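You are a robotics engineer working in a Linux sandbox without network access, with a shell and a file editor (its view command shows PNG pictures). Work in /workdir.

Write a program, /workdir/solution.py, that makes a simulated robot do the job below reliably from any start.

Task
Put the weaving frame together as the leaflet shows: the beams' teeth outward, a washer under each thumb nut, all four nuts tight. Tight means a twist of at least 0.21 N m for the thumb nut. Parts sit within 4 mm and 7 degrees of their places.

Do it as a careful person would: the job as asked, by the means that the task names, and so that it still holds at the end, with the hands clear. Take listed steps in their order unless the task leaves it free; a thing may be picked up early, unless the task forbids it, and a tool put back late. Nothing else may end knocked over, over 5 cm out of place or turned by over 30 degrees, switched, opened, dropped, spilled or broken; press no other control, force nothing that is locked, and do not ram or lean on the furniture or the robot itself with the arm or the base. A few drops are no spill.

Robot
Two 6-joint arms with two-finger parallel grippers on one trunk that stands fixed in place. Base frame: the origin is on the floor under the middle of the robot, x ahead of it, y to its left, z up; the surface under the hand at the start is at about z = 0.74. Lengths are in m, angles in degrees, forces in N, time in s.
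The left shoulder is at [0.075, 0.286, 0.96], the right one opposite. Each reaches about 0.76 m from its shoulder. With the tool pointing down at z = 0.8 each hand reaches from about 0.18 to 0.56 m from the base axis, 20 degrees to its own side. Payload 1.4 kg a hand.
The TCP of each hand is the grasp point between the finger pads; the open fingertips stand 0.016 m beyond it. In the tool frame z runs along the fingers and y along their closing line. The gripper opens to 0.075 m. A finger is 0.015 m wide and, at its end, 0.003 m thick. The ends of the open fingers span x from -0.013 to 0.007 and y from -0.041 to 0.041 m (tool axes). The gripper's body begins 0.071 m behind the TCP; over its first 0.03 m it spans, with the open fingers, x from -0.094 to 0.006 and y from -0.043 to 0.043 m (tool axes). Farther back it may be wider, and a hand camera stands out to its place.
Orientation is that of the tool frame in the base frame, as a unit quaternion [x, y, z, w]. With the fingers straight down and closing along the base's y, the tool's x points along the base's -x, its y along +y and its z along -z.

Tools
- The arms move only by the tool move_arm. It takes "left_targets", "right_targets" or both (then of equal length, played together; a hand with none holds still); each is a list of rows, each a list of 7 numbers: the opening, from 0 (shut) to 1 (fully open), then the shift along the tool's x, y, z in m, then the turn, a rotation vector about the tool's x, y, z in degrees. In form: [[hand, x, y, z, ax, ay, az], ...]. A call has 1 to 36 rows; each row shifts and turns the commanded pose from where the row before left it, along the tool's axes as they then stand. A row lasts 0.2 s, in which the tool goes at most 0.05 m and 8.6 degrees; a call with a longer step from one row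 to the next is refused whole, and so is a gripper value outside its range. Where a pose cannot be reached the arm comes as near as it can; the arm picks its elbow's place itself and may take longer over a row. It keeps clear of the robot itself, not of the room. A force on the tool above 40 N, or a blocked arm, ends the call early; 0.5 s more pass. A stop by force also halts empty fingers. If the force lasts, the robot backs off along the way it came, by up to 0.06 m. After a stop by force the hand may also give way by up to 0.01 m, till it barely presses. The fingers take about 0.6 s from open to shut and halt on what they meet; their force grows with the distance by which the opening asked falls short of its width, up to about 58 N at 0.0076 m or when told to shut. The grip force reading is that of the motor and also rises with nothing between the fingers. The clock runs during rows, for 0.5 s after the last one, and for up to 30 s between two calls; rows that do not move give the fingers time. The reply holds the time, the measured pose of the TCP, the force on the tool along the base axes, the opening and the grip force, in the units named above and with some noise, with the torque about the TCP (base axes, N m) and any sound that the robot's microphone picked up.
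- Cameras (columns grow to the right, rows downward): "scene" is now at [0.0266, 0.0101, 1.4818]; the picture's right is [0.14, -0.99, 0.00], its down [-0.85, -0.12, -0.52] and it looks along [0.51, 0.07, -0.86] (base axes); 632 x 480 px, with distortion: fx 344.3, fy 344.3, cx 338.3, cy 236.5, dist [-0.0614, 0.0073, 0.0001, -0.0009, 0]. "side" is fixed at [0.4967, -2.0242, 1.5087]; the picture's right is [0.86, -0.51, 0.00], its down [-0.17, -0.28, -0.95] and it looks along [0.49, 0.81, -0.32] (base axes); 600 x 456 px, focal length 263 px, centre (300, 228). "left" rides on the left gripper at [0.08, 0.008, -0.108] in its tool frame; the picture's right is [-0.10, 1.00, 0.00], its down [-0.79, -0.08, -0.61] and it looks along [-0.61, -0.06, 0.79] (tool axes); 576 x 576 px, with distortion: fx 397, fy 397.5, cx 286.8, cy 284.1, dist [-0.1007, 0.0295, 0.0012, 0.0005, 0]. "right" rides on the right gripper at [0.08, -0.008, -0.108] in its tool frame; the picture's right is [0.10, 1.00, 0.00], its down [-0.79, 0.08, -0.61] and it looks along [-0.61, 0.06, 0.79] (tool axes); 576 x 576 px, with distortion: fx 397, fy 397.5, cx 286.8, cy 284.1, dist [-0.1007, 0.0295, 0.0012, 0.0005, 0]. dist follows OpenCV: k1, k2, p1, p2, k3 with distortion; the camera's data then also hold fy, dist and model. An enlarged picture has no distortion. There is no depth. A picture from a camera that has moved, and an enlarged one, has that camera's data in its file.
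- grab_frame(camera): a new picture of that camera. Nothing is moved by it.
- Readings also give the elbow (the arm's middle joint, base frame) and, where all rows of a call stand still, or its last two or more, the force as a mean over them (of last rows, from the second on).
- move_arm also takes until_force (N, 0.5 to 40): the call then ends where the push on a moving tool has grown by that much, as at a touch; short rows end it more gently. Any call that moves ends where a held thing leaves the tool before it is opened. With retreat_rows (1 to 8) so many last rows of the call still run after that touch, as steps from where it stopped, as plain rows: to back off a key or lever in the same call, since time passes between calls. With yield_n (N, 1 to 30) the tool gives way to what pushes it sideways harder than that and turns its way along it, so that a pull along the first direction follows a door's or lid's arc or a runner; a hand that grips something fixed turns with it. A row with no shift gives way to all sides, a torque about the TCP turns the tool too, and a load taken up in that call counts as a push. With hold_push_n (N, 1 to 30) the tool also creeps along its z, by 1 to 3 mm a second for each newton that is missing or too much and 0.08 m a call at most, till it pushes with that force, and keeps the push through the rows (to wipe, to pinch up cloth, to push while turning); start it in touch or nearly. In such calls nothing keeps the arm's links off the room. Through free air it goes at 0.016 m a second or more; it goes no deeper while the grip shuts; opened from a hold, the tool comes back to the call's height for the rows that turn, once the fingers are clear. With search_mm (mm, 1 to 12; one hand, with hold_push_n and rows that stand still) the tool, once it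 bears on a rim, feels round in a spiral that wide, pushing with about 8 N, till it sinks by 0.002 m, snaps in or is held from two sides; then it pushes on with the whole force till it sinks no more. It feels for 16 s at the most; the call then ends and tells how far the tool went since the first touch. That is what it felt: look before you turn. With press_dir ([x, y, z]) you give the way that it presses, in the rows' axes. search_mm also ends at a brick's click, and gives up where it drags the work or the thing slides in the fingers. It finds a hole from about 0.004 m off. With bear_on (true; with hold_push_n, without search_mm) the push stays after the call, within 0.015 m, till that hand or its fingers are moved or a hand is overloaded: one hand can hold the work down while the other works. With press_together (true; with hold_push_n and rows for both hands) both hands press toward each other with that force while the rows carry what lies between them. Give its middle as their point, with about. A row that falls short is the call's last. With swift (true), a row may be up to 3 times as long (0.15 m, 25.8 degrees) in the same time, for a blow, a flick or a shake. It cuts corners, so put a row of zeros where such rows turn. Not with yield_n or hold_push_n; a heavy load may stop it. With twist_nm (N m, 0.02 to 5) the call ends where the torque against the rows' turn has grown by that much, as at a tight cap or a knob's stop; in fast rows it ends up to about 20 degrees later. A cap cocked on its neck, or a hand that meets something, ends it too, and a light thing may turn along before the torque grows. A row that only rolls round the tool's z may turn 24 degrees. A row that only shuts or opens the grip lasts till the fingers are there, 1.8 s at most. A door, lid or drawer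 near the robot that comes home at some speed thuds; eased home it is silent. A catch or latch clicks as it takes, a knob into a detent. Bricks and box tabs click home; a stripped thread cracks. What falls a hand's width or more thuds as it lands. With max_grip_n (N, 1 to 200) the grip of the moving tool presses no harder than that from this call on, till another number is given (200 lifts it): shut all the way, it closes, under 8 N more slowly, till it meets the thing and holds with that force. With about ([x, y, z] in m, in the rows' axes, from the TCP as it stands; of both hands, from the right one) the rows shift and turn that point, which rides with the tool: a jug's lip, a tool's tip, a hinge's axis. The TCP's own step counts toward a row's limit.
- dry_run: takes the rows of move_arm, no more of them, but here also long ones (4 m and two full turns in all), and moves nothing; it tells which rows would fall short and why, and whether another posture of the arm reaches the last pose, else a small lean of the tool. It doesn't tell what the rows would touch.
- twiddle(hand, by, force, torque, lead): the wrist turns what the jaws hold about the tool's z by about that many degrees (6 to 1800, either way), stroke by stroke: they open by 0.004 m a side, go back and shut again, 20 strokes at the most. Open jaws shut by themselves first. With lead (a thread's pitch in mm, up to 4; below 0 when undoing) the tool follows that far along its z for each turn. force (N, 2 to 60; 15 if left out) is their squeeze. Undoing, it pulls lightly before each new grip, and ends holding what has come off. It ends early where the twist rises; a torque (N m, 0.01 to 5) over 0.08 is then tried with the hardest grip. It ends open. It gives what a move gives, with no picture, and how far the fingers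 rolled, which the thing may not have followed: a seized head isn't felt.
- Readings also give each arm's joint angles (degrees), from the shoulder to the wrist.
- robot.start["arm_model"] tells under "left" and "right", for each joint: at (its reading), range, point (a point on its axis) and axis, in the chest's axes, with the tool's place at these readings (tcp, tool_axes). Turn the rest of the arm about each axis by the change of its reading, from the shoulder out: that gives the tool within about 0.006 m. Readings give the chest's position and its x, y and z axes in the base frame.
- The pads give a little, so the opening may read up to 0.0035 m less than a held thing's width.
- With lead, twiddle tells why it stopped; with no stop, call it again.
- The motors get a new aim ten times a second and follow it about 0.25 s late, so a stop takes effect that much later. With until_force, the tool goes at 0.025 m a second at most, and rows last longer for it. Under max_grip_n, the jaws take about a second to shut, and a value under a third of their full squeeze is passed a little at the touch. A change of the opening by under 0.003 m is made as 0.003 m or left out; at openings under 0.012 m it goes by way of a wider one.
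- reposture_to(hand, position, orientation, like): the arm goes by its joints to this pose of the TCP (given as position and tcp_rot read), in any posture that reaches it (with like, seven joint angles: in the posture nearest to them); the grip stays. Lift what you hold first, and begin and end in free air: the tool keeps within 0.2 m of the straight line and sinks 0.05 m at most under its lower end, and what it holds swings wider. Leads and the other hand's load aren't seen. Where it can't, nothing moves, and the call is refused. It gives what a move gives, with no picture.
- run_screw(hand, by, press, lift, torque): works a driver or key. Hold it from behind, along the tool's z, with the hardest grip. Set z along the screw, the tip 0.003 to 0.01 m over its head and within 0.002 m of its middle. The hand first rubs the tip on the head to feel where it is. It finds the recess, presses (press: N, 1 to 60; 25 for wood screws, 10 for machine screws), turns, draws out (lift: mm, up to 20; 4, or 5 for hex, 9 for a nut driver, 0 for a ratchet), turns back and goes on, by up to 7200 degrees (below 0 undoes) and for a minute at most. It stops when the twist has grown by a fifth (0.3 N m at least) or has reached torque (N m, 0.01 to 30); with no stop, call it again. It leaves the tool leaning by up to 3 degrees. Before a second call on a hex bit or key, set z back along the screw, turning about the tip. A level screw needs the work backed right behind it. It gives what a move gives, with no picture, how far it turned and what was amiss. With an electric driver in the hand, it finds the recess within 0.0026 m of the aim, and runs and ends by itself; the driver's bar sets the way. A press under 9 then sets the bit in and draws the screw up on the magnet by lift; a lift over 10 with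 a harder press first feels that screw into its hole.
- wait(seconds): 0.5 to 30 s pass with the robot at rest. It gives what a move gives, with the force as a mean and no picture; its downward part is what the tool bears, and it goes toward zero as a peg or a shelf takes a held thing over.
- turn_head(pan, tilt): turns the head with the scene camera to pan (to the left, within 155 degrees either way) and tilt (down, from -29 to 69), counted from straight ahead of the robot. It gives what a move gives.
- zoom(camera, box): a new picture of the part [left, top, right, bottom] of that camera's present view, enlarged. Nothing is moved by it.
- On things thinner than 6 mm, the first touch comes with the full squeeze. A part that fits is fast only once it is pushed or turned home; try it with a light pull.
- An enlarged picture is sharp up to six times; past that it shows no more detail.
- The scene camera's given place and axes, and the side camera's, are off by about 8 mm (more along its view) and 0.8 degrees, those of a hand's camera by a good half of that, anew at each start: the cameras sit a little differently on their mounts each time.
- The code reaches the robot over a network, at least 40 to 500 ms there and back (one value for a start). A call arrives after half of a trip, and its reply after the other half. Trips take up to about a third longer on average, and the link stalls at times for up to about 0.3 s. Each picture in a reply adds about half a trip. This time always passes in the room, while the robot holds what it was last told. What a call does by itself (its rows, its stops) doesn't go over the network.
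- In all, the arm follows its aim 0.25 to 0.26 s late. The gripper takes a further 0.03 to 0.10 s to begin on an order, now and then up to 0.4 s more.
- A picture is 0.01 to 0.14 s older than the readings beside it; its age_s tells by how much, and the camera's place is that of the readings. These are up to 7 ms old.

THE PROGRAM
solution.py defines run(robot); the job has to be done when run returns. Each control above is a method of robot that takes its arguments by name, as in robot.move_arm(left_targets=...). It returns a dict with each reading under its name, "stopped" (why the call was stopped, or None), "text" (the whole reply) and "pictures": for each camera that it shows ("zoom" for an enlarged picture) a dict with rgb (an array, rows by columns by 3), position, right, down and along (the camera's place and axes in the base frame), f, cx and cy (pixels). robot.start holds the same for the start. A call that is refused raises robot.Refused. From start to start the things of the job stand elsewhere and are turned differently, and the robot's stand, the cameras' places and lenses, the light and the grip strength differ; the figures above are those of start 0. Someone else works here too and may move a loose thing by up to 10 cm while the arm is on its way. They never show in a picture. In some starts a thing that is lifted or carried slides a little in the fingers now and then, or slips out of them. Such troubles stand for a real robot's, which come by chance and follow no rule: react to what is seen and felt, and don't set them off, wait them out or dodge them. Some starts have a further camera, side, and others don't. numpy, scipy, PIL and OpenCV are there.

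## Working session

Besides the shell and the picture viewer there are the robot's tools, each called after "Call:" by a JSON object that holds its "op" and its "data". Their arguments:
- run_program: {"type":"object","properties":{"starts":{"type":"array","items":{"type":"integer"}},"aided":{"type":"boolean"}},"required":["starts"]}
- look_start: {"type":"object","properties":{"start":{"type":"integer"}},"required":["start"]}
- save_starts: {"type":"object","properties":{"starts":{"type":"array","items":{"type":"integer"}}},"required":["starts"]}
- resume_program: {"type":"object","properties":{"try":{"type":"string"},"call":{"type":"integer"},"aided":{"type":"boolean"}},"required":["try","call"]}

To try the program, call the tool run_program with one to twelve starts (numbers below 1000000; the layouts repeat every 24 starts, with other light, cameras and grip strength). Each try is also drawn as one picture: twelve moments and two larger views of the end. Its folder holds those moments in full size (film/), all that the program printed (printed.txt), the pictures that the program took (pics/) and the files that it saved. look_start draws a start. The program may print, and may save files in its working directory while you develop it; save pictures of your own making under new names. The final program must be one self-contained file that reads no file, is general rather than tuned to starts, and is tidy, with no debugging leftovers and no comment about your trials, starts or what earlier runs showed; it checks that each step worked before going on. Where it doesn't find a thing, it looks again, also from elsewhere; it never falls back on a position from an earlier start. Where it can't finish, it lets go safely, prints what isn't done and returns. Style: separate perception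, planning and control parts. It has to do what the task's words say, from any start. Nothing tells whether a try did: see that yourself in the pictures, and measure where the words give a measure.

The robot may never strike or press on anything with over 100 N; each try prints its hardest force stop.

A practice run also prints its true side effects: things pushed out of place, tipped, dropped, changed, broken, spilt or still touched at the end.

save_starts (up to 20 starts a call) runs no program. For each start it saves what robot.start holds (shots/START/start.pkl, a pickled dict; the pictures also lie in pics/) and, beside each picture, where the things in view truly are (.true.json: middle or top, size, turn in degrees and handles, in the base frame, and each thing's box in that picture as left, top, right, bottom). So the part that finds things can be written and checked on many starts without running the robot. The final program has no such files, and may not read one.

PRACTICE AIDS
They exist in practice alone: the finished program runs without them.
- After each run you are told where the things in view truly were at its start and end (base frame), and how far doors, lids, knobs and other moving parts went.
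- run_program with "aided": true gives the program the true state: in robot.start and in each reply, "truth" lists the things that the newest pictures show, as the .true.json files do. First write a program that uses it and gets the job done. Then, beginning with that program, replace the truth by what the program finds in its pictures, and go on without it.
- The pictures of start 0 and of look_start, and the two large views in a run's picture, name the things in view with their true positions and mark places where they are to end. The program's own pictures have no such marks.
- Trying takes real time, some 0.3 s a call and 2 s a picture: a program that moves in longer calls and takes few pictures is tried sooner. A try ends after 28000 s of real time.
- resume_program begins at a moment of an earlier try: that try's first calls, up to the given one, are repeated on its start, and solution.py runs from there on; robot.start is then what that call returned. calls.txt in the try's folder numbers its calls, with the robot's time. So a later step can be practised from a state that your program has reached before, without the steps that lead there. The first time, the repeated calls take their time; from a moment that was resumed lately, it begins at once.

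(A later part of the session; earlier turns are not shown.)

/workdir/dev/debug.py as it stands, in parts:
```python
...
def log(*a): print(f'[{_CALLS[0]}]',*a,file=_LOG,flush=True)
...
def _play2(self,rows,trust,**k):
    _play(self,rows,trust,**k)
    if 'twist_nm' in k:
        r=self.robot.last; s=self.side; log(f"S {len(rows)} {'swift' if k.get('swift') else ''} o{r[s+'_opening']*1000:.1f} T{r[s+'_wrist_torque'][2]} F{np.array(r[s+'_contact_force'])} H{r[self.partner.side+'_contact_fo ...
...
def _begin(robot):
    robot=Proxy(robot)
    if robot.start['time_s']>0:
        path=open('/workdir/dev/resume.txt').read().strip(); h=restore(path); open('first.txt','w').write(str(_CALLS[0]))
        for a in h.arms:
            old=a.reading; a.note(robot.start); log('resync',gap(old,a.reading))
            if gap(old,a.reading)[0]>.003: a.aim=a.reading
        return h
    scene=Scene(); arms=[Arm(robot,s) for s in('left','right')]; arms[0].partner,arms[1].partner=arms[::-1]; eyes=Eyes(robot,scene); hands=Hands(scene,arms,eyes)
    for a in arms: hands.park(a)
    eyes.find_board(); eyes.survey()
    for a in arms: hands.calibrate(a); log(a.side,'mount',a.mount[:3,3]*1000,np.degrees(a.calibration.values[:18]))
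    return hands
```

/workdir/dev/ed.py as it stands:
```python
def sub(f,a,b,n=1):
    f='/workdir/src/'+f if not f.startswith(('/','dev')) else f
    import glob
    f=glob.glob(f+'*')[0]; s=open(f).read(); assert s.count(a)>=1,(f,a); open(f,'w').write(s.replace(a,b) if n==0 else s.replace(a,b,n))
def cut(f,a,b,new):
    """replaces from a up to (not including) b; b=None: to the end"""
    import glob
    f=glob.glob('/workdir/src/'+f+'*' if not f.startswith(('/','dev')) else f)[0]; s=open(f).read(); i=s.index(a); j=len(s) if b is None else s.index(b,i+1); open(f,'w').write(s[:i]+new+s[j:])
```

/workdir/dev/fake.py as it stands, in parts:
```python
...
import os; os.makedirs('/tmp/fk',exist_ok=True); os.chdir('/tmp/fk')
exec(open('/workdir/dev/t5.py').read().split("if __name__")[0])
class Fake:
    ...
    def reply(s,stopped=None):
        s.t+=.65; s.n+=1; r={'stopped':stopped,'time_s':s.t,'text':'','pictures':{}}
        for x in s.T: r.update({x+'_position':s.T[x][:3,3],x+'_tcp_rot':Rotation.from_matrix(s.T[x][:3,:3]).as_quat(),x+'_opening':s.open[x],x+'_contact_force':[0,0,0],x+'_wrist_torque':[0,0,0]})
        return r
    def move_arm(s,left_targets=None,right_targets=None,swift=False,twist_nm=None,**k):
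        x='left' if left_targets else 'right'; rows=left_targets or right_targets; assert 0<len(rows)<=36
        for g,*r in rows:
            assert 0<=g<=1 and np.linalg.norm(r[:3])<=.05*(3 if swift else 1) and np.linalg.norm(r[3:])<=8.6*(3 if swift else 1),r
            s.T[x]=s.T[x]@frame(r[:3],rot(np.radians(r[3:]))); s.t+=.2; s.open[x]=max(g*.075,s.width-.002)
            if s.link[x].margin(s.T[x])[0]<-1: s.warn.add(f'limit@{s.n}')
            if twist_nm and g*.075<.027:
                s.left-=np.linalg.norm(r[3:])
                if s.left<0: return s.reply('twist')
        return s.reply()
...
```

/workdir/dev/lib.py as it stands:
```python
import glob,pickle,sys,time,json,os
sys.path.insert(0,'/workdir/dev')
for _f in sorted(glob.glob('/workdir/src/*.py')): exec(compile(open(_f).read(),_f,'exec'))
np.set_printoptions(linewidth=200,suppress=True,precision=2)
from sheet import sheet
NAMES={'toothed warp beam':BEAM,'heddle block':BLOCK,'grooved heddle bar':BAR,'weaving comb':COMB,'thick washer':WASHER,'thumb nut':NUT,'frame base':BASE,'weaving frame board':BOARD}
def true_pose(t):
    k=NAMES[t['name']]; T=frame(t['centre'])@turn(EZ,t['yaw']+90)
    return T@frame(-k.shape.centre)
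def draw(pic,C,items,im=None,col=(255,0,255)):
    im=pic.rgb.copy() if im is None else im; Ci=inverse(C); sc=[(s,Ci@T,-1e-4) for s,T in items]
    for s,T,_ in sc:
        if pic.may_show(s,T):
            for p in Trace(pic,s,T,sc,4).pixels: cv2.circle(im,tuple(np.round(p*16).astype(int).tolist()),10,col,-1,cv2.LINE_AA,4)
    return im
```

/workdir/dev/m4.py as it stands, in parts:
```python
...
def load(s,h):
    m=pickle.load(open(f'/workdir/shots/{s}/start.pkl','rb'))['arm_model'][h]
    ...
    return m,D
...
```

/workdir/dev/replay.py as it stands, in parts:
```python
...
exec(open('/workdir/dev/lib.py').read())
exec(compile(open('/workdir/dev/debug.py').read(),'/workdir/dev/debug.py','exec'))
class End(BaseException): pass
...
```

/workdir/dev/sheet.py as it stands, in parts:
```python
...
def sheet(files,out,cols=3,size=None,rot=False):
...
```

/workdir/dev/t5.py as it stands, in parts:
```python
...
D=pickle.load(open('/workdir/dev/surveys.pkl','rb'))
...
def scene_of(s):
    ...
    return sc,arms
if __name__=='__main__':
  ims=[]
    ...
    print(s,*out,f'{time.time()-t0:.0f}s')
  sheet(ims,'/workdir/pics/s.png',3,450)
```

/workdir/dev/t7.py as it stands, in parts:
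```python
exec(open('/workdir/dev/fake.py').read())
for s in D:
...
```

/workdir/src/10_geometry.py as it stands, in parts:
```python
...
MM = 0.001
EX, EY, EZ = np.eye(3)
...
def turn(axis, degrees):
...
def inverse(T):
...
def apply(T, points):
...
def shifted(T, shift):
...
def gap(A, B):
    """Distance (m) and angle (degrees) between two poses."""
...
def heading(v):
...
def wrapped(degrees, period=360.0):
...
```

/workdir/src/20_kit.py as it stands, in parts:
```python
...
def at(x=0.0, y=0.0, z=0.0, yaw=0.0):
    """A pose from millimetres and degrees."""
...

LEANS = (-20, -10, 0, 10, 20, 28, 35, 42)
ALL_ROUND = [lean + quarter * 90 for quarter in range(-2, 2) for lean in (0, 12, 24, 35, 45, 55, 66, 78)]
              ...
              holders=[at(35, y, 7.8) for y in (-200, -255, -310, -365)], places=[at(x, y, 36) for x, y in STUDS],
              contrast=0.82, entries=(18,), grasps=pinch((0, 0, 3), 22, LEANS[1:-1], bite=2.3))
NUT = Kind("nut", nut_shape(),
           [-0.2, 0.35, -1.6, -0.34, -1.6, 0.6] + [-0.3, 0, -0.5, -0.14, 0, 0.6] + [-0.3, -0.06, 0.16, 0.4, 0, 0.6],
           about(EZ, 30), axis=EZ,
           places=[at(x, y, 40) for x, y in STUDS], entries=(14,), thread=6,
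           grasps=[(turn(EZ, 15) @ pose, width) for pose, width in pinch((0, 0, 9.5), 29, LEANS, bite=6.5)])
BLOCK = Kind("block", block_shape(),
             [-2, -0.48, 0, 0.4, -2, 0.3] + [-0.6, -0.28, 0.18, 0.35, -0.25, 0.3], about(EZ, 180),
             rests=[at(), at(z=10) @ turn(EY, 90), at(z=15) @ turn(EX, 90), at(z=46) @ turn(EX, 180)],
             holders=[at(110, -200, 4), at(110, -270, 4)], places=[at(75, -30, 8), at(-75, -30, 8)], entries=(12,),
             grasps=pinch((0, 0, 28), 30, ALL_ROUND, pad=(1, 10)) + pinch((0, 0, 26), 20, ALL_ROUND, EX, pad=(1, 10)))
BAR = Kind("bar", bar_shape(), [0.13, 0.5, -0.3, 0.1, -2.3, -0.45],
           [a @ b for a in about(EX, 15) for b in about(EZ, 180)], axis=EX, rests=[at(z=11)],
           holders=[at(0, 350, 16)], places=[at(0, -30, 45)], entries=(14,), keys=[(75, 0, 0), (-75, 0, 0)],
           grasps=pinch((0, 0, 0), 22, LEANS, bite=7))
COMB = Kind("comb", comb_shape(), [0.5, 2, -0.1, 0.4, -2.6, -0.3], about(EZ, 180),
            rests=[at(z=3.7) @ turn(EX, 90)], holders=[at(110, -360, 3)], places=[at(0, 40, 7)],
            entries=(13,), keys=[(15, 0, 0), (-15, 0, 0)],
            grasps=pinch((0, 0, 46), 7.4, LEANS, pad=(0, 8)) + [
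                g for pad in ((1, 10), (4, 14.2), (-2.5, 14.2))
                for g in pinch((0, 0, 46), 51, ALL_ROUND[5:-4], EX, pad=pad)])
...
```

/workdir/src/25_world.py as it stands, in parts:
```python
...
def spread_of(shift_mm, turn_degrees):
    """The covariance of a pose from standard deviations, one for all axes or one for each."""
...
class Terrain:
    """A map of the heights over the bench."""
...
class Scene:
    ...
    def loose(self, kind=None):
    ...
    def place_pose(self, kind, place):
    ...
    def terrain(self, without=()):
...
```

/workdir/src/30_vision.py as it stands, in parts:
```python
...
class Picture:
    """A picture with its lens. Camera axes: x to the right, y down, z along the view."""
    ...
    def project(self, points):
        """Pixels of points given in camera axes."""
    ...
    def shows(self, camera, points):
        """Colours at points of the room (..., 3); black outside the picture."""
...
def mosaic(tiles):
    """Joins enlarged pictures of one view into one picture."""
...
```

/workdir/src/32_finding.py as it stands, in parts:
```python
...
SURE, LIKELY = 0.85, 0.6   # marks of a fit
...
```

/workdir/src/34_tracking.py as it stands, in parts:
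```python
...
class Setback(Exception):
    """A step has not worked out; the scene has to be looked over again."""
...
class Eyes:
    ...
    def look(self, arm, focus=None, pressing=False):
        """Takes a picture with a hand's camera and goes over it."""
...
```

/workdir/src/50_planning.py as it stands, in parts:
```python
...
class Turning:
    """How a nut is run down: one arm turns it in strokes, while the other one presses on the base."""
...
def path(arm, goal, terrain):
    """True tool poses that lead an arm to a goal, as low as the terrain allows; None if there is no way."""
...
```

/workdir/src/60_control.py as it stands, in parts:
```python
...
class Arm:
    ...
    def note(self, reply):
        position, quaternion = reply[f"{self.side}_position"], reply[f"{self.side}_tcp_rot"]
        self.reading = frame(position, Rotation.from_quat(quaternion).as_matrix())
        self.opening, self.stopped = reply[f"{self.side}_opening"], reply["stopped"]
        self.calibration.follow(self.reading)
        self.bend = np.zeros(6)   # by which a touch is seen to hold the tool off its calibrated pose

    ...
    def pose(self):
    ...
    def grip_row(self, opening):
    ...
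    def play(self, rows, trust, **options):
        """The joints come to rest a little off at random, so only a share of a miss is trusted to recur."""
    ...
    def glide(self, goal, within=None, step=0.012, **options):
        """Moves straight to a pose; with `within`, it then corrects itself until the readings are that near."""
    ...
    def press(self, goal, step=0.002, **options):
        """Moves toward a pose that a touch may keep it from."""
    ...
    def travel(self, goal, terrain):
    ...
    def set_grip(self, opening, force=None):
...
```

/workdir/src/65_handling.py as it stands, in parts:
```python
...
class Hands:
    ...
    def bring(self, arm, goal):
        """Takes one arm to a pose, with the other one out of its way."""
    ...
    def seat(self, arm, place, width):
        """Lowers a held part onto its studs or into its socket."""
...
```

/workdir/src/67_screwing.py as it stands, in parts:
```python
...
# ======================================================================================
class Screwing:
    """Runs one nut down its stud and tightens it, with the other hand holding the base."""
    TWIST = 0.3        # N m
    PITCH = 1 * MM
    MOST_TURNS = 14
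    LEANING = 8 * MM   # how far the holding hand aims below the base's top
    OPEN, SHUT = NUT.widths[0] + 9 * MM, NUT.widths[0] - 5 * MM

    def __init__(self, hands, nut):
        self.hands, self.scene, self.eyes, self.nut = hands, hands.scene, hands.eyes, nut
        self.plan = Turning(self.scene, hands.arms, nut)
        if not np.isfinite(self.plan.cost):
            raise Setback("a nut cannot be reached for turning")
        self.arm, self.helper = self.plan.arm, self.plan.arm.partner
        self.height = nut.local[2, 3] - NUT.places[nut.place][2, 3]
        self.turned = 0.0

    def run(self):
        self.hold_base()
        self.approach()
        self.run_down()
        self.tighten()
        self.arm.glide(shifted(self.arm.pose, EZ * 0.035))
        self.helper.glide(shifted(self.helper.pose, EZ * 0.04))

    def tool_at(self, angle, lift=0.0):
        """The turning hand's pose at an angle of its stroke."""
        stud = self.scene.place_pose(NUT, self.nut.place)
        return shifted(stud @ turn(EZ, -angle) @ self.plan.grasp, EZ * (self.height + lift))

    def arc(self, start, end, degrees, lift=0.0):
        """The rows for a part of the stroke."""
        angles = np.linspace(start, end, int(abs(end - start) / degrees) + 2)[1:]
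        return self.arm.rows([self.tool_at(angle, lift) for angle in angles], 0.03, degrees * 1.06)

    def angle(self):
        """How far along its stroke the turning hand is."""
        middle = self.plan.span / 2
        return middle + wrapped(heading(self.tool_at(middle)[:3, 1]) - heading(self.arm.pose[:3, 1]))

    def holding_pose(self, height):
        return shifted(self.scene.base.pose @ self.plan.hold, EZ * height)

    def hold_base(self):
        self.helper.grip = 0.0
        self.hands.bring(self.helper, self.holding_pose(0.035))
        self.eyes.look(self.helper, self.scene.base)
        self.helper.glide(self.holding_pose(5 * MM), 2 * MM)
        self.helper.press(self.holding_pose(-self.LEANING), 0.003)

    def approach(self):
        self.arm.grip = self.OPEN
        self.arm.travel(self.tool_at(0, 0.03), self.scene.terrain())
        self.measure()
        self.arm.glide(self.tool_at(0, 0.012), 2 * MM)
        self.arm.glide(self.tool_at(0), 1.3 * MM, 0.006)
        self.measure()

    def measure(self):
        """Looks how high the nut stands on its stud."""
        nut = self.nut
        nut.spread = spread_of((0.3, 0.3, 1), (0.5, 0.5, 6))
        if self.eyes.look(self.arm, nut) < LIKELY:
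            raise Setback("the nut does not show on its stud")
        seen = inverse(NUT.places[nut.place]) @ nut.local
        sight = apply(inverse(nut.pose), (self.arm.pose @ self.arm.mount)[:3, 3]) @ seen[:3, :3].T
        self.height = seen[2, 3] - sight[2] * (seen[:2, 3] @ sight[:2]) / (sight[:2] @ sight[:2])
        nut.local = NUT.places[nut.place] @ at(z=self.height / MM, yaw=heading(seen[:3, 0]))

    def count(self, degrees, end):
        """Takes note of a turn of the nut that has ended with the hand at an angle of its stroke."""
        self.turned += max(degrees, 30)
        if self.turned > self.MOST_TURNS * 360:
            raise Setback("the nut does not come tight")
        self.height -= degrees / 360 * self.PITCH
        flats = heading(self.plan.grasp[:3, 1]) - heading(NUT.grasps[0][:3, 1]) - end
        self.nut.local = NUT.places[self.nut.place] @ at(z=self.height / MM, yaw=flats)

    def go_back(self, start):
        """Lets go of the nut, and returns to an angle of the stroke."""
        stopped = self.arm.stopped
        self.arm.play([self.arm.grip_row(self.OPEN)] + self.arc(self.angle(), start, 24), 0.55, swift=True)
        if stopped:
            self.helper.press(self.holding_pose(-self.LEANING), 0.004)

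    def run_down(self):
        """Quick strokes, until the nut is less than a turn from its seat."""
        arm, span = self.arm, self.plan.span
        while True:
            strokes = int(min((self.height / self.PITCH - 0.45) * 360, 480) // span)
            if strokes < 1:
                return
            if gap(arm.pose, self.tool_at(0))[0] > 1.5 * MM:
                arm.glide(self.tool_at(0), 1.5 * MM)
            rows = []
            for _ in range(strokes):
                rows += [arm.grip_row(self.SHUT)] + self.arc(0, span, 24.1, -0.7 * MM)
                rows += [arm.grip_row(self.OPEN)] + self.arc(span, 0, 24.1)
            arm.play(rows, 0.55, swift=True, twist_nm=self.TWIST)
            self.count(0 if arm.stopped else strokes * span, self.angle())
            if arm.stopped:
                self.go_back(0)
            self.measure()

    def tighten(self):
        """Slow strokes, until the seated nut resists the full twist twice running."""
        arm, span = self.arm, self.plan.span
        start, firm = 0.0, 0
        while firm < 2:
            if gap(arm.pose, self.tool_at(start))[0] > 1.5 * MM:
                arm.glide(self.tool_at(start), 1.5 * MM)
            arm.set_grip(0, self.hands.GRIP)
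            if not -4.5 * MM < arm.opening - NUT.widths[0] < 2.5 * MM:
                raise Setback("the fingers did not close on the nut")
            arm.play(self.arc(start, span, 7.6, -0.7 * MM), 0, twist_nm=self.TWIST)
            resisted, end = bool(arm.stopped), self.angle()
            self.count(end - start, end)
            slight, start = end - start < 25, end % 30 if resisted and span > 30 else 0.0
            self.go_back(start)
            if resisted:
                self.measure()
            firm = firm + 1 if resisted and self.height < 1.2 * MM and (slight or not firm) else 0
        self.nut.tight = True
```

Call:
{"op": "resume_program", "data": {"try": "runs/024_start0", "call": 392, "aided": true}}

```text
start 0: the program ran to its end; ended at 888 s after 208 calls; force stops 0; side effects: lap beam1 is still touched; picture: runs/027_start0/film.png
truly, at the start (base frame, m): toothed warp beam middle [0.51, 0.27, 0.767], turned -90.0 degrees; heddle block middle [0.571, -0.125, 0.768], turned 12.0 degrees; toothed warp beam middle [0.51, 0.34, 0.767], turned -90.0 degrees; heddle block middle [0.408, -0.283, 0.772], turned -116.0 degrees; grooved heddle bar middle [0.574, 0.486, 0.76], turned 134.0 degrees; weaving comb middle [0.62, -0.29, 0.789], turned -90.0 degrees; thick washer middle [0.544, -0.13, 0.759], turned -89.0 degrees; thick washer middle [0.545, -0.185, 0.759], turned -90.0 degrees; thick washer middle [0.545, -0.24, 0.759], turned -90.0 degrees; thick washer middle [0.545, -0.295, 0.759], turned -90.0 degrees; thumb nut middle [0.382, -0.163, 0.756], turned -147.0 degrees; thumb nut middle [0.368, -0.107, 0.756], turned -162.0 degrees; thumb nut middle [0.495, -0.203, 0.756], turned -163.0 degrees; thumb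 nut middle [0.38, -0.226, 0.756], turned -12.0 degrees; frame base middle [0.52, 0.07, 0.776], turned -90.0 degrees; weaving frame board middle [0.51, 0.07, 0.754], turned -90.0 degrees
truly, at the end (base frame, m): toothed warp beam middle [0.516, -0.045, 0.777], turned -91.0 degrees; heddle block middle [0.468, -0.123, 0.772], turned -90.0 degrees; toothed warp beam middle [0.519, 0.184, 0.777], turned 89.0 degrees; heddle block middle [0.408, -0.283, 0.772], turned -116.0 degrees; weaving comb middle [0.62, -0.29, 0.789], turned -90.0 degrees; thick washer middle [0.441, -0.039, 0.787], turned -47.0 degrees; thick washer middle [0.59, -0.041, 0.787], turned -25.0 degrees; thick washer middle [0.444, 0.181, 0.787], turned 21.0 degrees; thumb nut middle [0.444, 0.181, 0.802], turned -89.0 degrees; thumb nut middle [0.516, -0.184, 0.756], turned -164.0 degrees; thumb nut middle [0.44, -0.039, 0.796], turned -105.0 degrees; frame base middle [0.517, 0.069, 0.776], turned -91.0 degrees; weaving frame board middle [0.51, 0.07, 0.754], turned -90.0 degrees; leaflet middle [0.76, 0.043, 0.888], turned -87.0 degrees
```

```bash
cd /workdir; dev/L +1
```

```text
[392] resync (np.float64(0.00041231056256172067), 0.11457702766026583)
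[392] resync (np.float64(0.145370423401736), 12.325430450822262)
[392] SCREW 0 left 90 lean 35 hold [-43.7 -110.7 52.9] cost 2.9
[394] r153 0.54/979 t 0.8/0.1 m 0.77 d 0.8/0.3
[400] l154 0.46/848 t 0.3/0.1 m 1.02 d 0.5/2.2 P [0.4 -0.4 5.6] 0.1
[403] l155 0.44/1027 t 0.7/0.1 m 0.82 d 0.5/0.9 P [0.2 -0.4 5.7] 0.4
[406] S 50 swift o38.5 T-0.05 F[-4.5 2.2 0.6] H10.0 t595/112
[407] l156 0.44/1042 t 1.6/0.2 m 0.74 d 0.5/2.8 P [-0. -0.4 4.8] 0.5
[413] S 50 swift o38.2 T-0.03 F[-3.8 2. 0.3] H9.8 t612/172
[414] l157 0.46/1039 t 1.7/0.1 m 0.87 d 0.4/1.9 P [0.3 -0.2 3.6] 0.4
[417] S 50 swift o37.8 T-0.06 F[-4.4 2.8 0.2] H10.0 t627/221
[418] l158 0.47/1013 t 1.4/0.0 m 0.78 d 0.5/2.5 P [0.4 -0.2 2.5] 0.4
[421] S 50 swift o38.4 T-0.06 F[-0.8 0.7 0.3] H8.9 t643/270
[422] l159 0.45/1038 t 1.7/0.1 m 0.81 d 0.4/1.6 P [0.1 -0.3 1.5] 0.3
[424] S 40 swift o37.8 T0.05 F[3.7 -1.9 -0.4] H9.4 t655/307
[425] l160 0.51/1030 t 1.5/0.2 m 0.97 d 0.4/2.7 P [0.1 -0.2 0.8] 0.3
[428] S 10 swift o38.5 T-0.04 F[-5.2 2.2 1.7] H8.9 t660/322
[429] l161 0.46/1019 t 1.7/0.1 m 0.96 d 0.5/1.7 P [0.5 -0.1 0.4] 0.1
[432] S 12 o27.1 T0.04 F[-1.7 -1.1 0.7] H10.1 t665/342
[436] S 12 o26.8 T0.06 F[-2.6 -0.4 0.3] H9.8 t672/362
[439] S 12 o26.8 T0.2 F[-2.8 -1. 0.7] H10.8 t678/385
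[443] STOP move_arm stopped in row 2 (left hand): the torque grew by the amount asked; the commanded pose is now the measured one
[443] S 12 o26.8 T-0.33 F[-3.9 2.7 -1.] H2.9 t684/400
[446] l162 0.52/985 t 0.6/0.1 m 0.85 d 0.3/1.9 P [0.1 -0.3 -0.1] 0.1
[448] STOP move_arm stopped in row 2 (left hand): the torque grew by the amount asked; the commanded pose is now the measured one
[448] S 12 o26.8 T-0.2 F[-2.8 2.7 0.] H3.2 t689/413
[451] l163 0.51/968 t 0.7/0.0 m 0.9 d 0.2/3.2 P [0.1 -0.2 -0.1] 0.3
[453] SCREW 120 [-0. 0.1 0.1] 9.999999999999975
[456] l164 0.55/778 t 0.7/0.1 m 0.73 d 0.3/0.1
[461] r165 0.52/881 t 1.5/0.1 m 1.09 d 0.5/0.4 P [0.2 -0.6 6.1] 0.2
[464] r166 0.53/1045 t 0.8/0.1 m 1.07 d 0.5/0.5 P [-0.2 -0.4 5.7] 0.2
[466] S 48 swift o37.9 T-0.04 F[-2.7 -1.7 0.3] H9.8 t733/523
[467] r167 0.52/1041 t 0.7/0.1 m 0.82 d 0.5/5.2 P [-0.1 -0.3 4.7] 0.5
[469] S 48 swift o38.4 T-0.02 F[-4.5 -3.1 0.2] H9.3 t747/571
[470] r168 0.52/1039 t 0.7/0.0 m 1.03 d 0.4/3.7 P [-0.2 -0.4 3.3] 0.1
[473] S 48 swift o37.6 T0.04 F[-2.2 -2.2 0.] H9.8 t761/617
[474] r169 0.54/1030 t 0.5/0.0 m 0.99 d 0.5/2.5 P [-0.2 -0.3 2.2] 0.2
[476] S 48 swift o37.6 T-0.02 F[-3.7 -1.9 1.] H9.6 t774/662
[477] r170 0.55/1013 t 1.3/0.1 m 0.97 d 0.6/5.0 P [-0.1 -0.5 1.2] 0.3
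[479] S 12 swift o37.8 T0.01 F[-1.8 -1.9 -0.6] H10.0 t779/680
[480] r171 0.53/1031 t 1.5/0.1 m 0.99 d 0.4/3.7 P [-0.2 -0.3 0.6] 0.3
[482] S 16 o27.1 T0.02 F[0.2 0.6 2.1] H10.5 t785/704
[485] S 16 o28.8 T0.06 F[-4.2 -4. 0.2] H9.1 t792/730
[489] S 16 o27.1 T0.22 F[2.5 1.2 1.1] H9.4 t802/764
[492] STOP move_arm stopped in row 3 (right hand): the torque grew by the amount asked; the commanded pose is now the measured one
[492] S 16 o28.6 T-0.05 F[0.2 -0.3 1.4] H2.1 t806/779
[495] r172 0.53/927 t 1.3/0.2 m 1.01 d 0.6/4.3 P [-0.1 -0.5 -0.] 0.4
[500] STOP move_arm stopped in row 3 (right hand): the torque grew by the amount asked; the commanded pose is now the measured one
[500] S 15 o28.1 T-0.01 F[-0.9 -0.6 -0.2] H2.8 t814/803
[503] r173 0.55/887 t 0.1/0.1 m 1.04 d 0.4/0.4 P [-0.1 -0.3 -0.3] 0.4
[505] base -90.0 nut 0.7960 -72.0
[508] 17 14.2 T [0.06, 0.1, 0.38] 0.0279 base -90.0 nut 0.7960 -74.0
[511] 22 18.5 T [0.04, -0.01, 0.51] 0.0279 base -90.0 nut 0.7960 -78.0
[514] 27 23.1 T [0.13, -0.14, 0.59] 0.0279 base -90.0 nut 0.7960 -83.0
[517] 32 27.6 T [0.03, 0.02, 0.68] 0.0279 base -90.0 nut 0.7960 -87.0
[520] 37 31.9 T [0.01, 0.1, 0.73] 0.0281 base -90.0 nut 0.7960 -91.0
[523] 42 37.4 T [0.04, -0.02, 0.68] 0.0285 base -90.0 nut 0.7960 -92.0
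[526] 47 42.5 T [-0.04, -0.23, 0.6] 0.0286 base -90.0 nut 0.7960 -93.0
[529] 52 48.7 T [0.01, -0.12, 0.5] 0.0288 base -90.0 nut 0.7960 -93.0
[532] 57 54.5 T [-0.04, -0.17, 0.35] 0.0286 base -90.0 nut 0.7960 -94.0
[535] 62 60.4 T [0.02, 0.0, 0.16] 0.0282 base -90.0 nut 0.7960 -94.0
[538] 67 66.7 T [-0.03, -0.07, -0.14] 0.0271 base -90.0 nut 0.7960 -94.0
[541] 72 70.0 T [0.01, -0.04, 0.22] 0.0268 base -90.0 nut 0.7960 -94.0
[544] 77 73.1 T [-0.01, -0.16, 0.52] 0.0267 base -90.0 nut 0.7960 -94.0
[547] 82 76.7 T [0.04, 0.06, 0.71] 0.027 base -90.0 nut 0.7960 -95.0
[550] 87 81.6 T [-0.04, 0.03, 0.74] 0.0273 base -90.0 nut 0.7960 -96.0
[553] 92 86.8 T [-0.04, 0.06, 0.67] 0.0278 base -91.0 nut 0.7960 -98.0
[556] base -91.0 nut 0.7960 -98.0
[559] 32 29.7 T [-0.04, 0.06, 0.3] 0.0268 base -91.0 nut 0.7960 -98.0
[562] 37 32.5 T [0.12, -0.28, 0.62] 0.027 base -91.0 nut 0.7960 -98.0
[565] 42 35.9 T [0.04, -0.06, 0.87] 0.0273 base -91.0 nut 0.7960 -99.0
[568] 47 40.8 T [0.0, -0.3, 0.82] 0.0278 base -91.0 nut 0.7960 -101.0
[571] 52 46.5 T [-0.01, -0.11, 0.78] 0.0283 base -91.0 nut 0.7960 -102.0
[574] 57 51.8 T [-0.04, -0.25, 0.72] 0.0286 base -91.0 nut 0.7960 -103.0
[577] 62 57.8 T [-0.06, -0.22, 0.51] 0.029 base -91.0 nut 0.7960 -104.0
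[580] 67 64.1 T [-0.04, 0.06, 0.37] 0.0286 base -91.0 nut 0.7960 -104.0
[583] 72 71.2 T [-0.1, 0.03, 0.03] 0.0274 base -91.0 nut 0.7960 -104.0
[586] 77 75.6 T [-0.04, 0.05, 0.16] 0.0268 base -91.0 nut 0.7960 -104.0
[589] 82 78.9 T [-0.08, 0.12, 0.38] 0.0268 base -91.0 nut 0.7960 -104.0
[592] 87 83.5 T [-0.1, 0.01, 0.44] 0.0267 base -91.0 nut 0.7960 -104.0
[595] 92 88.1 T [-0.07, 0.06, 0.52] 0.0266 base -91.0 nut 0.7960 -105.0
[596] STOP move_arm stopped in row 1 (right hand): the held thing left the tool; the commanded pose is now the measured one
[598] 97 96.4 T [0.01, 0.04, 0.0] 0.0 base -91.0 nut 0.7960 -105.0
```

```bash
cd /workdir; python3 - <<'P'
import sys; sys.path.insert(0,'/workdir/dev')
from ed import *
sub('60','''reply["stopped"]
''','''reply["stopped"]
        self.twist = reply[f"{self.side}_wrist_torque"][2]
''')
cut('67','class Screwing',None,'''class Screwing:
    """Runs one nut down its stud and tightens it, with the other hand holding the base."""
    TWIST = 0.36       # N m, on top of what is read while the nut runs freely
    STIFFNESS = 0.025  # N m per degree, once it is seated
    PITCH = 1 * MM
    MOST_TURNS = 14
    LEANING = 8 * MM   # how far the holding hand aims below the base's top
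    OPEN, SHUT = NUT.widths[0] + 9 * MM, NUT.widths[0] - 5 * MM

    def __init__(self, hands, nut):
        self.hands, self.scene, self.eyes, self.nut = hands, hands.scene, hands.eyes, nut
        self.plan = Turning(self.scene, hands.arms, nut)
        if not np.isfinite(self.plan.cost):
            raise Setback("a nut cannot be reached for turning")
        self.arm, self.helper = self.plan.arm, self.plan.arm.partner
        self.height = nut.local[2, 3] - NUT.places[nut.place][2, 3]
        self.turned = 0.0

    def run(self):
        self.hold_base()
        self.approach()
        self.run_down()
        self.tighten()
        self.arm.glide(self.tool_at(self.angle(), 0.012))
        self.measure()
        self.arm.glide(shifted(self.arm.pose, EZ * 0.02))
        self.helper.glide(shifted(self.helper.pose, EZ * 0.04))
        if self.height > 1.5 * MM:
            raise Setback("a nut has stuck above its washer")
        self.nut.tight = True

    def tool_at(self, angle, lift=0.0):
        """The turning hand's pose at an angle of its stroke."""
        stud = self.scene.place_pose(NUT, self.nut.place)
        return shifted(stud @ turn(EZ, -angle) @ self.plan.grasp, EZ * (self.height + lift))

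    def arc(self, start, end, degrees, lift=0.0):
        """The rows for a part of the stroke."""
        angles = np.linspace(start, end, int(abs(end - start) / degrees) + 2)[1:]
        return self.arm.rows([self.tool_at(angle, lift) for angle in angles], 0.03, degrees * 1.05)

    def angle(self):
        """How far along its stroke the turning hand is."""
        middle = self.plan.span / 2
        return middle + wrapped(heading(self.tool_at(middle)[:3, 1]) - heading(self.arm.pose[:3, 1]))

    def holding_pose(self, height):
        return shifted(self.scene.base.pose @ self.plan.hold, EZ * height)

    def hold_base(self):
        self.helper.grip = 0.0
        self.hands.bring(self.helper, self.holding_pose(0.035))
        self.eyes.look(self.helper, self.scene.base)
        self.helper.glide(self.holding_pose(5 * MM), 2 * MM)
        self.helper.press(self.holding_pose(-self.LEANING), 0.003)

    def approach(self):
        self.arm.grip = self.OPEN
        self.arm.travel(self.tool_at(0, 0.03), self.scene.terrain())
        if not self.measure():
            raise Setback("the nut does not show on its stud")
        self.arm.glide(self.tool_at(0, 0.012), 2 * MM)
        self.arm.glide(self.tool_at(0), 1.5 * MM, 0.006)
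        self.measure()

    def measure(self):
        """Looks how high the nut stands on its stud; returns whether it shows."""
        nut = self.nut
        nut.spread = spread_of((0.3, 0.3, 1), (0.5, 0.5, 6))
        if self.eyes.look(self.arm, nut) < LIKELY:
            return False
        seen = inverse(NUT.places[nut.place]) @ nut.local
        sight = apply(inverse(nut.pose), (self.arm.pose @ self.arm.mount)[:3, 3]) @ seen[:3, :3].T
        self.height = seen[2, 3] - sight[2] * (seen[:2, 3] @ sight[:2]) / (sight[:2] @ sight[:2])
        nut.local = NUT.places[nut.place] @ at(z=self.height / MM, yaw=heading(seen[:3, 0]))
        return True

    def count(self, degrees):
        """Takes note of a turn of the nut, after which its flats lie along the fingers."""
        self.turned += max(degrees, 30)
        if self.turned > self.MOST_TURNS * 360:
            raise Setback("a nut does not come tight")
        self.height = max(self.height - degrees / 360 * self.PITCH, 0)
        flats = heading(self.plan.grasp[:3, 1]) - heading(NUT.grasps[0][:3, 1]) - self.angle()
        self.nut.local = NUT.places[self.nut.place] @ at(z=self.height / MM, yaw=flats)

    def go_back(self):
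        """Brings the open fingers to the start of a stroke."""
        arm = self.arm
        if arm.stopped:
            self.helper.press(self.holding_pose(-self.LEANING), 0.004)
        if arm.grip < self.OPEN or self.angle() > 5:
            arm.play([arm.grip_row(self.OPEN)] + self.arc(self.angle(), 0, 24.1), 0.55, swift=True)
        if gap(arm.pose, self.tool_at(0))[0] > 2 * MM:
            arm.glide(self.tool_at(0), 2 * MM)

    def run_down(self):
        """Quick strokes, until the nut is about half a turn from its seat."""
        arm, span = self.arm, self.plan.span
        while (strokes := int(min((self.height / self.PITCH - 0.3) * 360, 600) // span)) > 0:
            self.go_back()
            rows = []
            for _ in range(strokes):
                rows += [arm.grip_row(self.SHUT)] + self.arc(0, span, 24.1, -0.7 * MM)
                rows += [arm.grip_row(self.OPEN)] + self.arc(span, 0, 24.1)
            arm.play(rows, 0.55, swift=True, twist_nm=self.TWIST)
            self.count(0 if arm.stopped else strokes * span)
            if arm.stopped:
                arm.grip = self.SHUT
                self.go_back()
            self.measure()

    def tighten(self):
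        """Turns the nut on in steps and feels the twist after each, until that is high enough."""
        arm, span, twists = self.arm, self.plan.span, []
        missing, nearly = self.TWIST, 0
        while missing > 0 and nearly < 5:   # a weak grip slips over the nut's corners just short of the full twist
            self.go_back()
            arm.set_grip(0, 200)
            if not -4.5 * MM < arm.opening - NUT.widths[0] < 2.5 * MM:
                raise Setback("the fingers did not close on the nut")
            angle = 0.0
            while angle < span and missing > 0 and not arm.stopped:
                ahead = min(angle + np.clip(missing / self.STIFFNESS, 3, 15), span)
                arm.play(self.arc(angle, ahead, 8.1, -0.7 * MM), 0)
                twists.append(arm.twist)
                missing = self.TWIST + np.clip(np.median(twists[:7]), 0.03, 0.2) - arm.twist
                angle, nearly = ahead, nearly + (missing < 0.08)
            self.count(angle)
        arm.set_grip(self.OPEN)
''')
sub('dev/debug.py',"    if 'twist_nm' in k:","    if _sys._getframe(1).f_code.co_name=='tighten' and self.twist>.15: log('T',self.twist,self.opening)\n    if 'twist_nm' in k:")
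sub('dev/fake.py',"x+'_wrist_torque':[0,0,0]","x+'_wrist_torque':[0,0,min(max(-s.left*.02,.04),.8)]")
sub('dev/fake.py',"            if twist_nm and g*.075<.027:\n                s.left-=np.linalg.norm(r[3:])\n                if s.left<0:","            if s.width==.029 and g*.075<.027:\n                s.left-=np.linalg.norm(r[3:])\n                if twist_nm and s.left<-20:")
P
python3 dev/t7.py
```

```text
0 beL35>0(3) beL0>s(8) beL10>1(0) waR0>3(0) waR35>1(3) waR35>2(5) blR31>s(2) waR10>s(9) waL28>0(2) nuR0>3(0) nuL28>0(2) nuR35>1(4) nuR42>2(4) Tr120 Tl90 Tl120 SETBACK a nut does not come tight sim 1207s 846 calls, cpu 23s
1 beL20>0(1) beL10>s(9) beL10>1(0) waR20>3(1) waL35>0(3) waL35>2(5) waR0>s(10) waL35>1(3) nuL0>2(1) nuR20>3(1) nuL28>0(3) nuR42>1(7) Tl120 Tl90 NO TURN SETBACK a nut does not come tight sim 1105s 821 calls, cpu 25s
3 beL28>0(2) beL0>s(10) beL10>1(0) waR10>3(0) waL35>0(5) waR10>s(7) waL0>2(0) waR20>s(12) waL35>1(4) nuL0>2(0) nuR20>3(1) nuL35>0(3) nuR42>1(5) Tl120 Tl90 SETBACK a nut does not come tight sim 1121s 819 calls, cpu 21s
4 beL28>0(2) beL0>s(14) beR0>s(7) beL20>1(1) waR0>3(0) waR28>1(2) waR35>2(3) waR10>s(7) waL10>0(0) nuR0>3(0) nuR28>1(2) nuL28>0(2) nuR35>2(3) Tr120 Tl90 Tl120 Tr90 blR35>1(3) SETBACK the right hand has no free way sim 852s 430 calls, cpu 13s
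6 beL28>0(2) beL0>s(9) beL10>1(0) waR10>3(0) waL35>0(5) waR10>s(7) waL0>2(0) waR20>s(12) waL35>1(4) nuL0>2(1) nuR20>3(1) nuR29>1(4) nuR0>s(8) nuL28>0(2) Tl120 Tr60 Tl90 SETBACK a nut does not come tight sim 1236s 858 calls, cpu 19s
7 beL28>0(2) beL10>s(16) beL10>s(9) beL10>1(0) waR10>3(0) waL35>0(5) waR10>s(7) waL0>2(0) waR20>s(12) waL35>1(4) nuR20>3(1) nuL20>2(1) nuL35>0(3) nuR42>1(5) Tl120 Tr60 Tr120 Tl90 NO MOVE block [0, 1] baL20>0(1) NO MOVE comb [0] sim 945s 474 calls, cpu 13s
8 beL0>0(0) beL10>s(7) beL10>1(0) waR0>3(0) waL28>0(2) waR28>1(2) waR20>s(9) waL0>2(0) nuL0>2(0) nuR0>3(0) nuR7>1(2) nuL35>0(3) SETBACK a nut does not come tight sim 874s 713 calls, cpu 15s
10 beL42>0(6) beL0>s(8) beL10>1(1) waR0>3(0) waR35>1(3) waR35>2(3) waR10>s(9) waL28>0(2) nuR0>3(0) nuR35>1(3) nuR35>2(3) nuR20>s(10) nuL28>0(2) Tr60 Tl90 Tl120 Tr120 blR12>1(0) NO MOVE block [0] baL28>0(3) coR42>0(4) sim 936s 487 calls, cpu 12s
26 beL28>0(2) beL10>s(7) beL0>1(0) waR0>3(0) waR0>1(0) waR20>2(1) waR35>0(5) nuR0>3(0) nuR0>1(0) nuR20>2(1) nuR42>0(4) Tr120 Tr120 SETBACK a nut does not come tight sim 993s 760 calls, cpu 16s
29 beL10>0(0) beL0>s(8) beL0>1(0) waR0>3(0) waL28>0(2) waL28>1(3) waR0>s(6) waL0>2(0) nuL0>2(0) nuL0>3(0) nuL20>0(1) nuL35>1(3) SETBACK a nut does not come tight sim 872s 711 calls, cpu 14s
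33 beL10>s(16) beL10>s(9) beL10>1(0) beL10>s(19) beL10>s(12) beR20>0(3) waR0>3(0) waR35>1(3) waR35>2(5) waR10>s(9) waL28>0(2) nuR0>3(0) nuL35>0(3) nuR35>1(4) nuR42>2(4) Tl90 Tr120 Tl120 Tr60 blR24>1(1) blL35>0(6) baL20>0(2) NO MOVE comb [0] sim 997s 525 calls, cpu 12s
35 beL35>0(4) beL0>s(7) beL0>1(0) waR0>3(0) waR20>1(2) waR28>2(2) waR0>s(8) waL20>0(1) nuR0>3(0) nuR20>1(2) nuR28>2(2) nuL28>0(3) Tr120 Tl90 Tr90 Tl120 blR0>1(0) blR35>0(3) baL20>0(1) coR28>0(3) sim 941s 496 calls, cpu 11s
```

```bash
cd /workdir; python3 - <<'P'
import sys; sys.path.insert(0,'/workdir/dev')
from ed import *
cut('67','            self.count(0 if arm.stopped','    def tighten','''            if arm.stopped:
                arm.grip = self.SHUT
                return
            self.count(strokes * span)
            self.measure()

''')
sub('20',"rests=[at(z=3.7) @ turn(EX, 90)], holders","rests=[at(), at(z=3.7) @ turn(EX, 90)], holders")
sub('20',"LEANS = (-20, -10, 0, 10, 20, 28, 35, 42)","LEANS = (-20, -10, 0, 10, 20, 28, 35, 42, 48)")
sub('20',"LEANS[1:-1], bite=2.3","LEANS[1:-2], bite=2.3")
P
cat > /tmp/a.py <<'P'
exec(open('/workdir/dev/t5.py').read().split("if __name__")[0])
ims=[]
for s in D:
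    sc,arms=scene_of(s); Bi=inverse(sc.board.pose); out=[]
    for p in sc.loose(BLOCK)+sc.loose(BAR):
        L=Bi@p.pose; out.append(f"{p.kind.name[:2]} {np.round(apply(Bi,p.middle)*1000).astype(int)} up{np.round(L[2,:3],1)} h{heading(L[:3,0]):.0f}")
    print(s,np.round(sc.board.pose[:2,3],2),*out,sep=' | ')
    if s in(1,3,4,7,10,8):
        sc.parts=sc.loose(BLOCK)+sc.loose(COMB); h=sc.terrain().heights; c=np.round((sc.board.pose[:2,3]-Terrain.CORNER)/Terrain.CELL).astype(int)
        im=np.clip((h[c[0]-130:c[0]+170,c[1]-400:c[1]][::-1,::-1]-.73)*2500,0,255).astype(np.uint8); im=np.dstack([im]*3); cv2.putText(im,str(s),(5,20),0,.6,(255,0,0),2); ims.append(im)
sheet(ims,'/workdir/pics/s.png',3,400)
P
python3 /tmp/a.py
```

```text
0 | [0.51 0.07] | bl [-102 -353   23] up[ 0. -0.  1.] h154 | bl [  62 -194   18] up[ 0.  -0.8  0.6] h102 | ba [ 64 416  11] up[ 0. -0.  1.] h44
1 | [0.51 0.17] | bl [-118 -325   23] up[0. 0. 1.] h119 | bl [ 139 -438    4] up[-1.  -0.  -0.1] h60 | ba [-37 416  11] up[ 0. -0.  1.] h172
3 | [0.51 0.12] | bl [  28 -408   23] up[-0.  0.  1.] h20 | bl [  61 -443    1] up[-1. -0.  0.] h134 | ba [-57 396  11] up[-0.  0.  1.] h107
4 | [0.46 0.07] | bl [ 150 -289   23] up[ 0. -0.  1.] h12 | bl [  63 -172   12] up[-1.  -0.   0.2] h179 | ba [-84 395  11] up[-0. -0.  1.] h159
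6 | [0.51 0.12] | bl [ 110 -270   27] up[0. 0. 1.] h-0 | bl [ -29 -235   23] up[-0. -0.  1.] h160 | ba [  5 408  11] up[0. 0. 1.] h-179
7 | [0.51 0.12] | bl [ 129 -145   10] up[-1.  0. -0.] h-149 | bl [ 172 -403    4] up[-1.  -0.  -0.1] h164 | ba [-44 387  11] up[-0. -0.  1.] h149
8 | [0.41 0.17] | bl [-131 -184   23] up[0. 0. 1.] h144 | bl [  57 -293   18] up[ 0.  -0.9  0.3] h81 | ba [ -8 380  11] up[-0. -0.  1.] h3
10 | [0.51 0.02] | bl [  -7 -415   23] up[-0. -0.  1.] h28 | bl [  70 -276   23] up[0. 0. 1.] h5 | ba [ 77 398  11] up[0. 0. 1.] h164
26 | [0.41 0.02] | bl [  18 -404   23] up[ 0. -0.  1.] h-177 | bl [  99 -411   23] up[0. 0. 1.] h85 | ba [-26 400  11] up[ 0. -0.  1.] h175
29 | [0.46 0.17] | bl [ -68 -378   23] up[0. 0. 1.] h97 | bl [ 104 -161   23] up[0. 0. 1.] h85 | ba [-69 413  11] up[-0.  0.  1.] h56
33 | [0.51 0.07] | bl [ -93 -324   23] up[0. 0. 1.] h98 | bl [ -16 -158   23] up[-0.  0.  1.] h97 | ba [-52 409  11] up[-0. -0.  1.] h92
35 | [0.46 0.02] | bl [ 110 -200   27] up[-0.  0.  1.] h-0 | bl [ -27 -304   23] up[0. 0. 1.] h105 | ba [ 19 380  11] up[-0.  0.  1.] h26
```

View /workdir/pics/s.png

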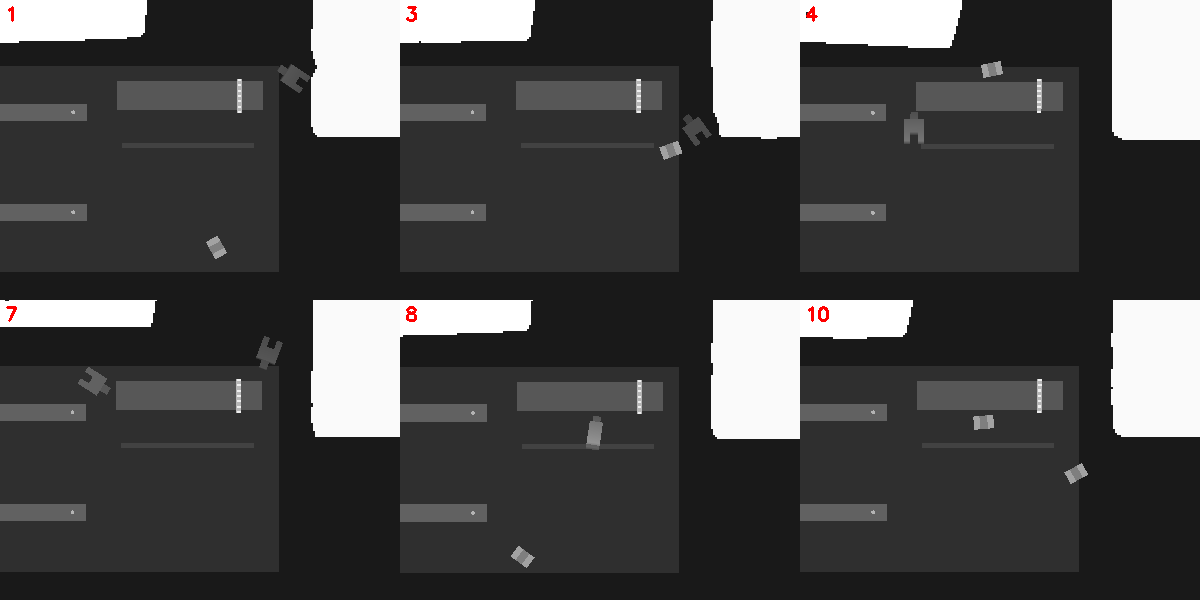

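```bash
cd /workdir; (python3 dev/t7.py 0 1 3 4 6 7 > /tmp/o1 &  python3 dev/t7.py 8 10 26 29 33 35 > /tmp/o2; wait); cat /tmp/o1 /tmp/o2 | sed -E 's/(be|wa|nu)[LR][0-9]+>[0-9]\([0-3]\) //g'
```

```text
0 beL0>s(8) waR35>2(5) blR31>s(2) waR10>s(9) nuR35>1(4) nuR42>2(4) Tr120 Tl90 Tl120 Tr60 blR24>1(1) blR0>s(10) blL35>0(4) baL28>0(2) coR48>0(7) sim 1022s 525 calls, cpu 27s
1 beL10>s(9) waL35>2(5) waR0>s(10) nuR48>1(6) Tl120 Tl90 Tr30 Tr90 blL24>1(3) NO MOVE block [0] baL20>0(1) coR28>s(9) coL0>0(0) sim 1017s 507 calls, cpu 25s
3 beL0>s(10) waL35>0(5) waR10>s(7) waR20>s(12) waL35>1(4) nuR42>1(5) Tl120 Tl90 Tr120 Tr60 blR35>1(3) NO MOVE block [0] baL20>0(1) coR28>s(9) coL0>0(0) sim 1035s 527 calls, cpu 24s
4 beL0>s(14) beR0>s(7) waR10>s(7) Tr120 Tl90 Tl120 Tr90 blR35>1(3) SETBACK the right hand has no free way sim 852s 430 calls, cpu 21s
6 beL0>s(9) waL35>0(5) waR10>s(7) waR20>s(12) waL35>1(4) nuR29>1(4) nuR0>s(8) Tl120 Tr60 Tl90 Tr120 blR35>1(3) blR35>s(12) blL35>0(3) baL20>0(1) coR28>s(9) coL0>0(0) sim 1091s 559 calls, cpu 27s
7 beL10>s(16) beL10>s(9) waL35>0(5) waR10>s(7) waR20>s(12) waL35>1(4) nuR42>1(5) Tl120 Tr60 Tr120 Tl90 coR28>s(3) blR38>s(24) blR35>1(7) NO MOVE block [0] baL20>0(1) coR0>s(6) coL0>0(0) sim 1114s 571 calls, cpu 24s
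8 beL10>s(7) waR20>s(9) Tl120 Tr120 Tl120 Tr90 blL0>1(0) blL46>0(3) baL0>0(0) coR0>s(6) coL0>0(0) sim 960s 497 calls, cpu 25s
10 beL42>0(6) beL0>s(8) waR10>s(9) nuR20>s(10) Tr60 Tl90 Tl120 Tr120 blR12>1(0) NO MOVE block [0] baL28>0(3) coR42>0(4) sim 936s 487 calls, cpu 22s
26 beL10>s(7) waR35>0(5) nuR42>0(4) Tr120 Tr120 Tl120 Tl120 blR0>1(0) blR24>0(2) baL10>0(0) coR20>0(1) sim 872s 459 calls, cpu 21s
29 beL0>s(8) waR0>s(6) Tl120 Tl120 Tr60 Tr120 blL35>1(3) blL35>0(5) baL0>0(0) coR20>s(7) coL0>0(0) sim 978s 504 calls, cpu 22s
33 beL10>s(16) beL10>s(9) beL10>s(19) beL10>s(12) waR35>2(5) waR10>s(9) nuR35>1(4) nuR42>2(4) Tl90 Tr120 Tl120 Tr60 blR24>1(1) blL35>0(6) baL20>0(2) coR48>0(7) sim 1040s 547 calls, cpu 24s
35 beL35>0(4) beL0>s(7) waR0>s(8) Tr120 Tl90 Tr90 Tl120 blR0>1(0) blR35>0(3) baL20>0(1) coR28>0(3) sim 941s 496 calls, cpu 21s
```

```bash
cd /workdir; cat > /tmp/a.py <<'P'
exec(open('/workdir/dev/t5.py').read().split("if __name__")[0])
ims=[]
for s in (1,3,7,10,4,8):
    d=D[s]; pic=Picture(d['full']); C=d['C']; B=d['B']; m=mosaic(d['tiles'])
    c=m.project(apply(inverse(C)@B,np.array([[.07,-.36,0]])))[0].astype(int); im=np.pad(m.rgb,((300,300),(300,300),(0,0)))[c[1]+300-190:c[1]+300+190,c[0]+300-260:c[0]+300+260][...,::-1].copy(); cv2.putText(im,str(s),(5,20),0,.7,(0,0,255),2); ims.append(im)
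cv2.imwrite('/workdir/pics/s.png',np.vstack([np.hstack(ims[:2]),np.hstack(ims[2:4]),np.hstack(ims[4:])]))
import json
for s in (1,3):
    for f in glob.glob(f'/workdir/shots/{s}/pics/*.true.json')[:4]:
        t=json.load(open(f)); t=t if isinstance(t,list) else t.get('things',t)
        print(s,f[-22:],[(x['name'],x['centre'],x.get('size')) for x in t if x['name'] not in NAMES])
P
python3 /tmp/a.py
```

```text
1 ics/000_side.true.json []
1 cs/000_scene.true.json []
1 cs/000_right.true.json []
1 ics/000_left.true.json []
3 ics/000_side.true.json []
3 cs/000_scene.true.json []
3 cs/000_right.true.json []
3 ics/000_left.true.json []
```

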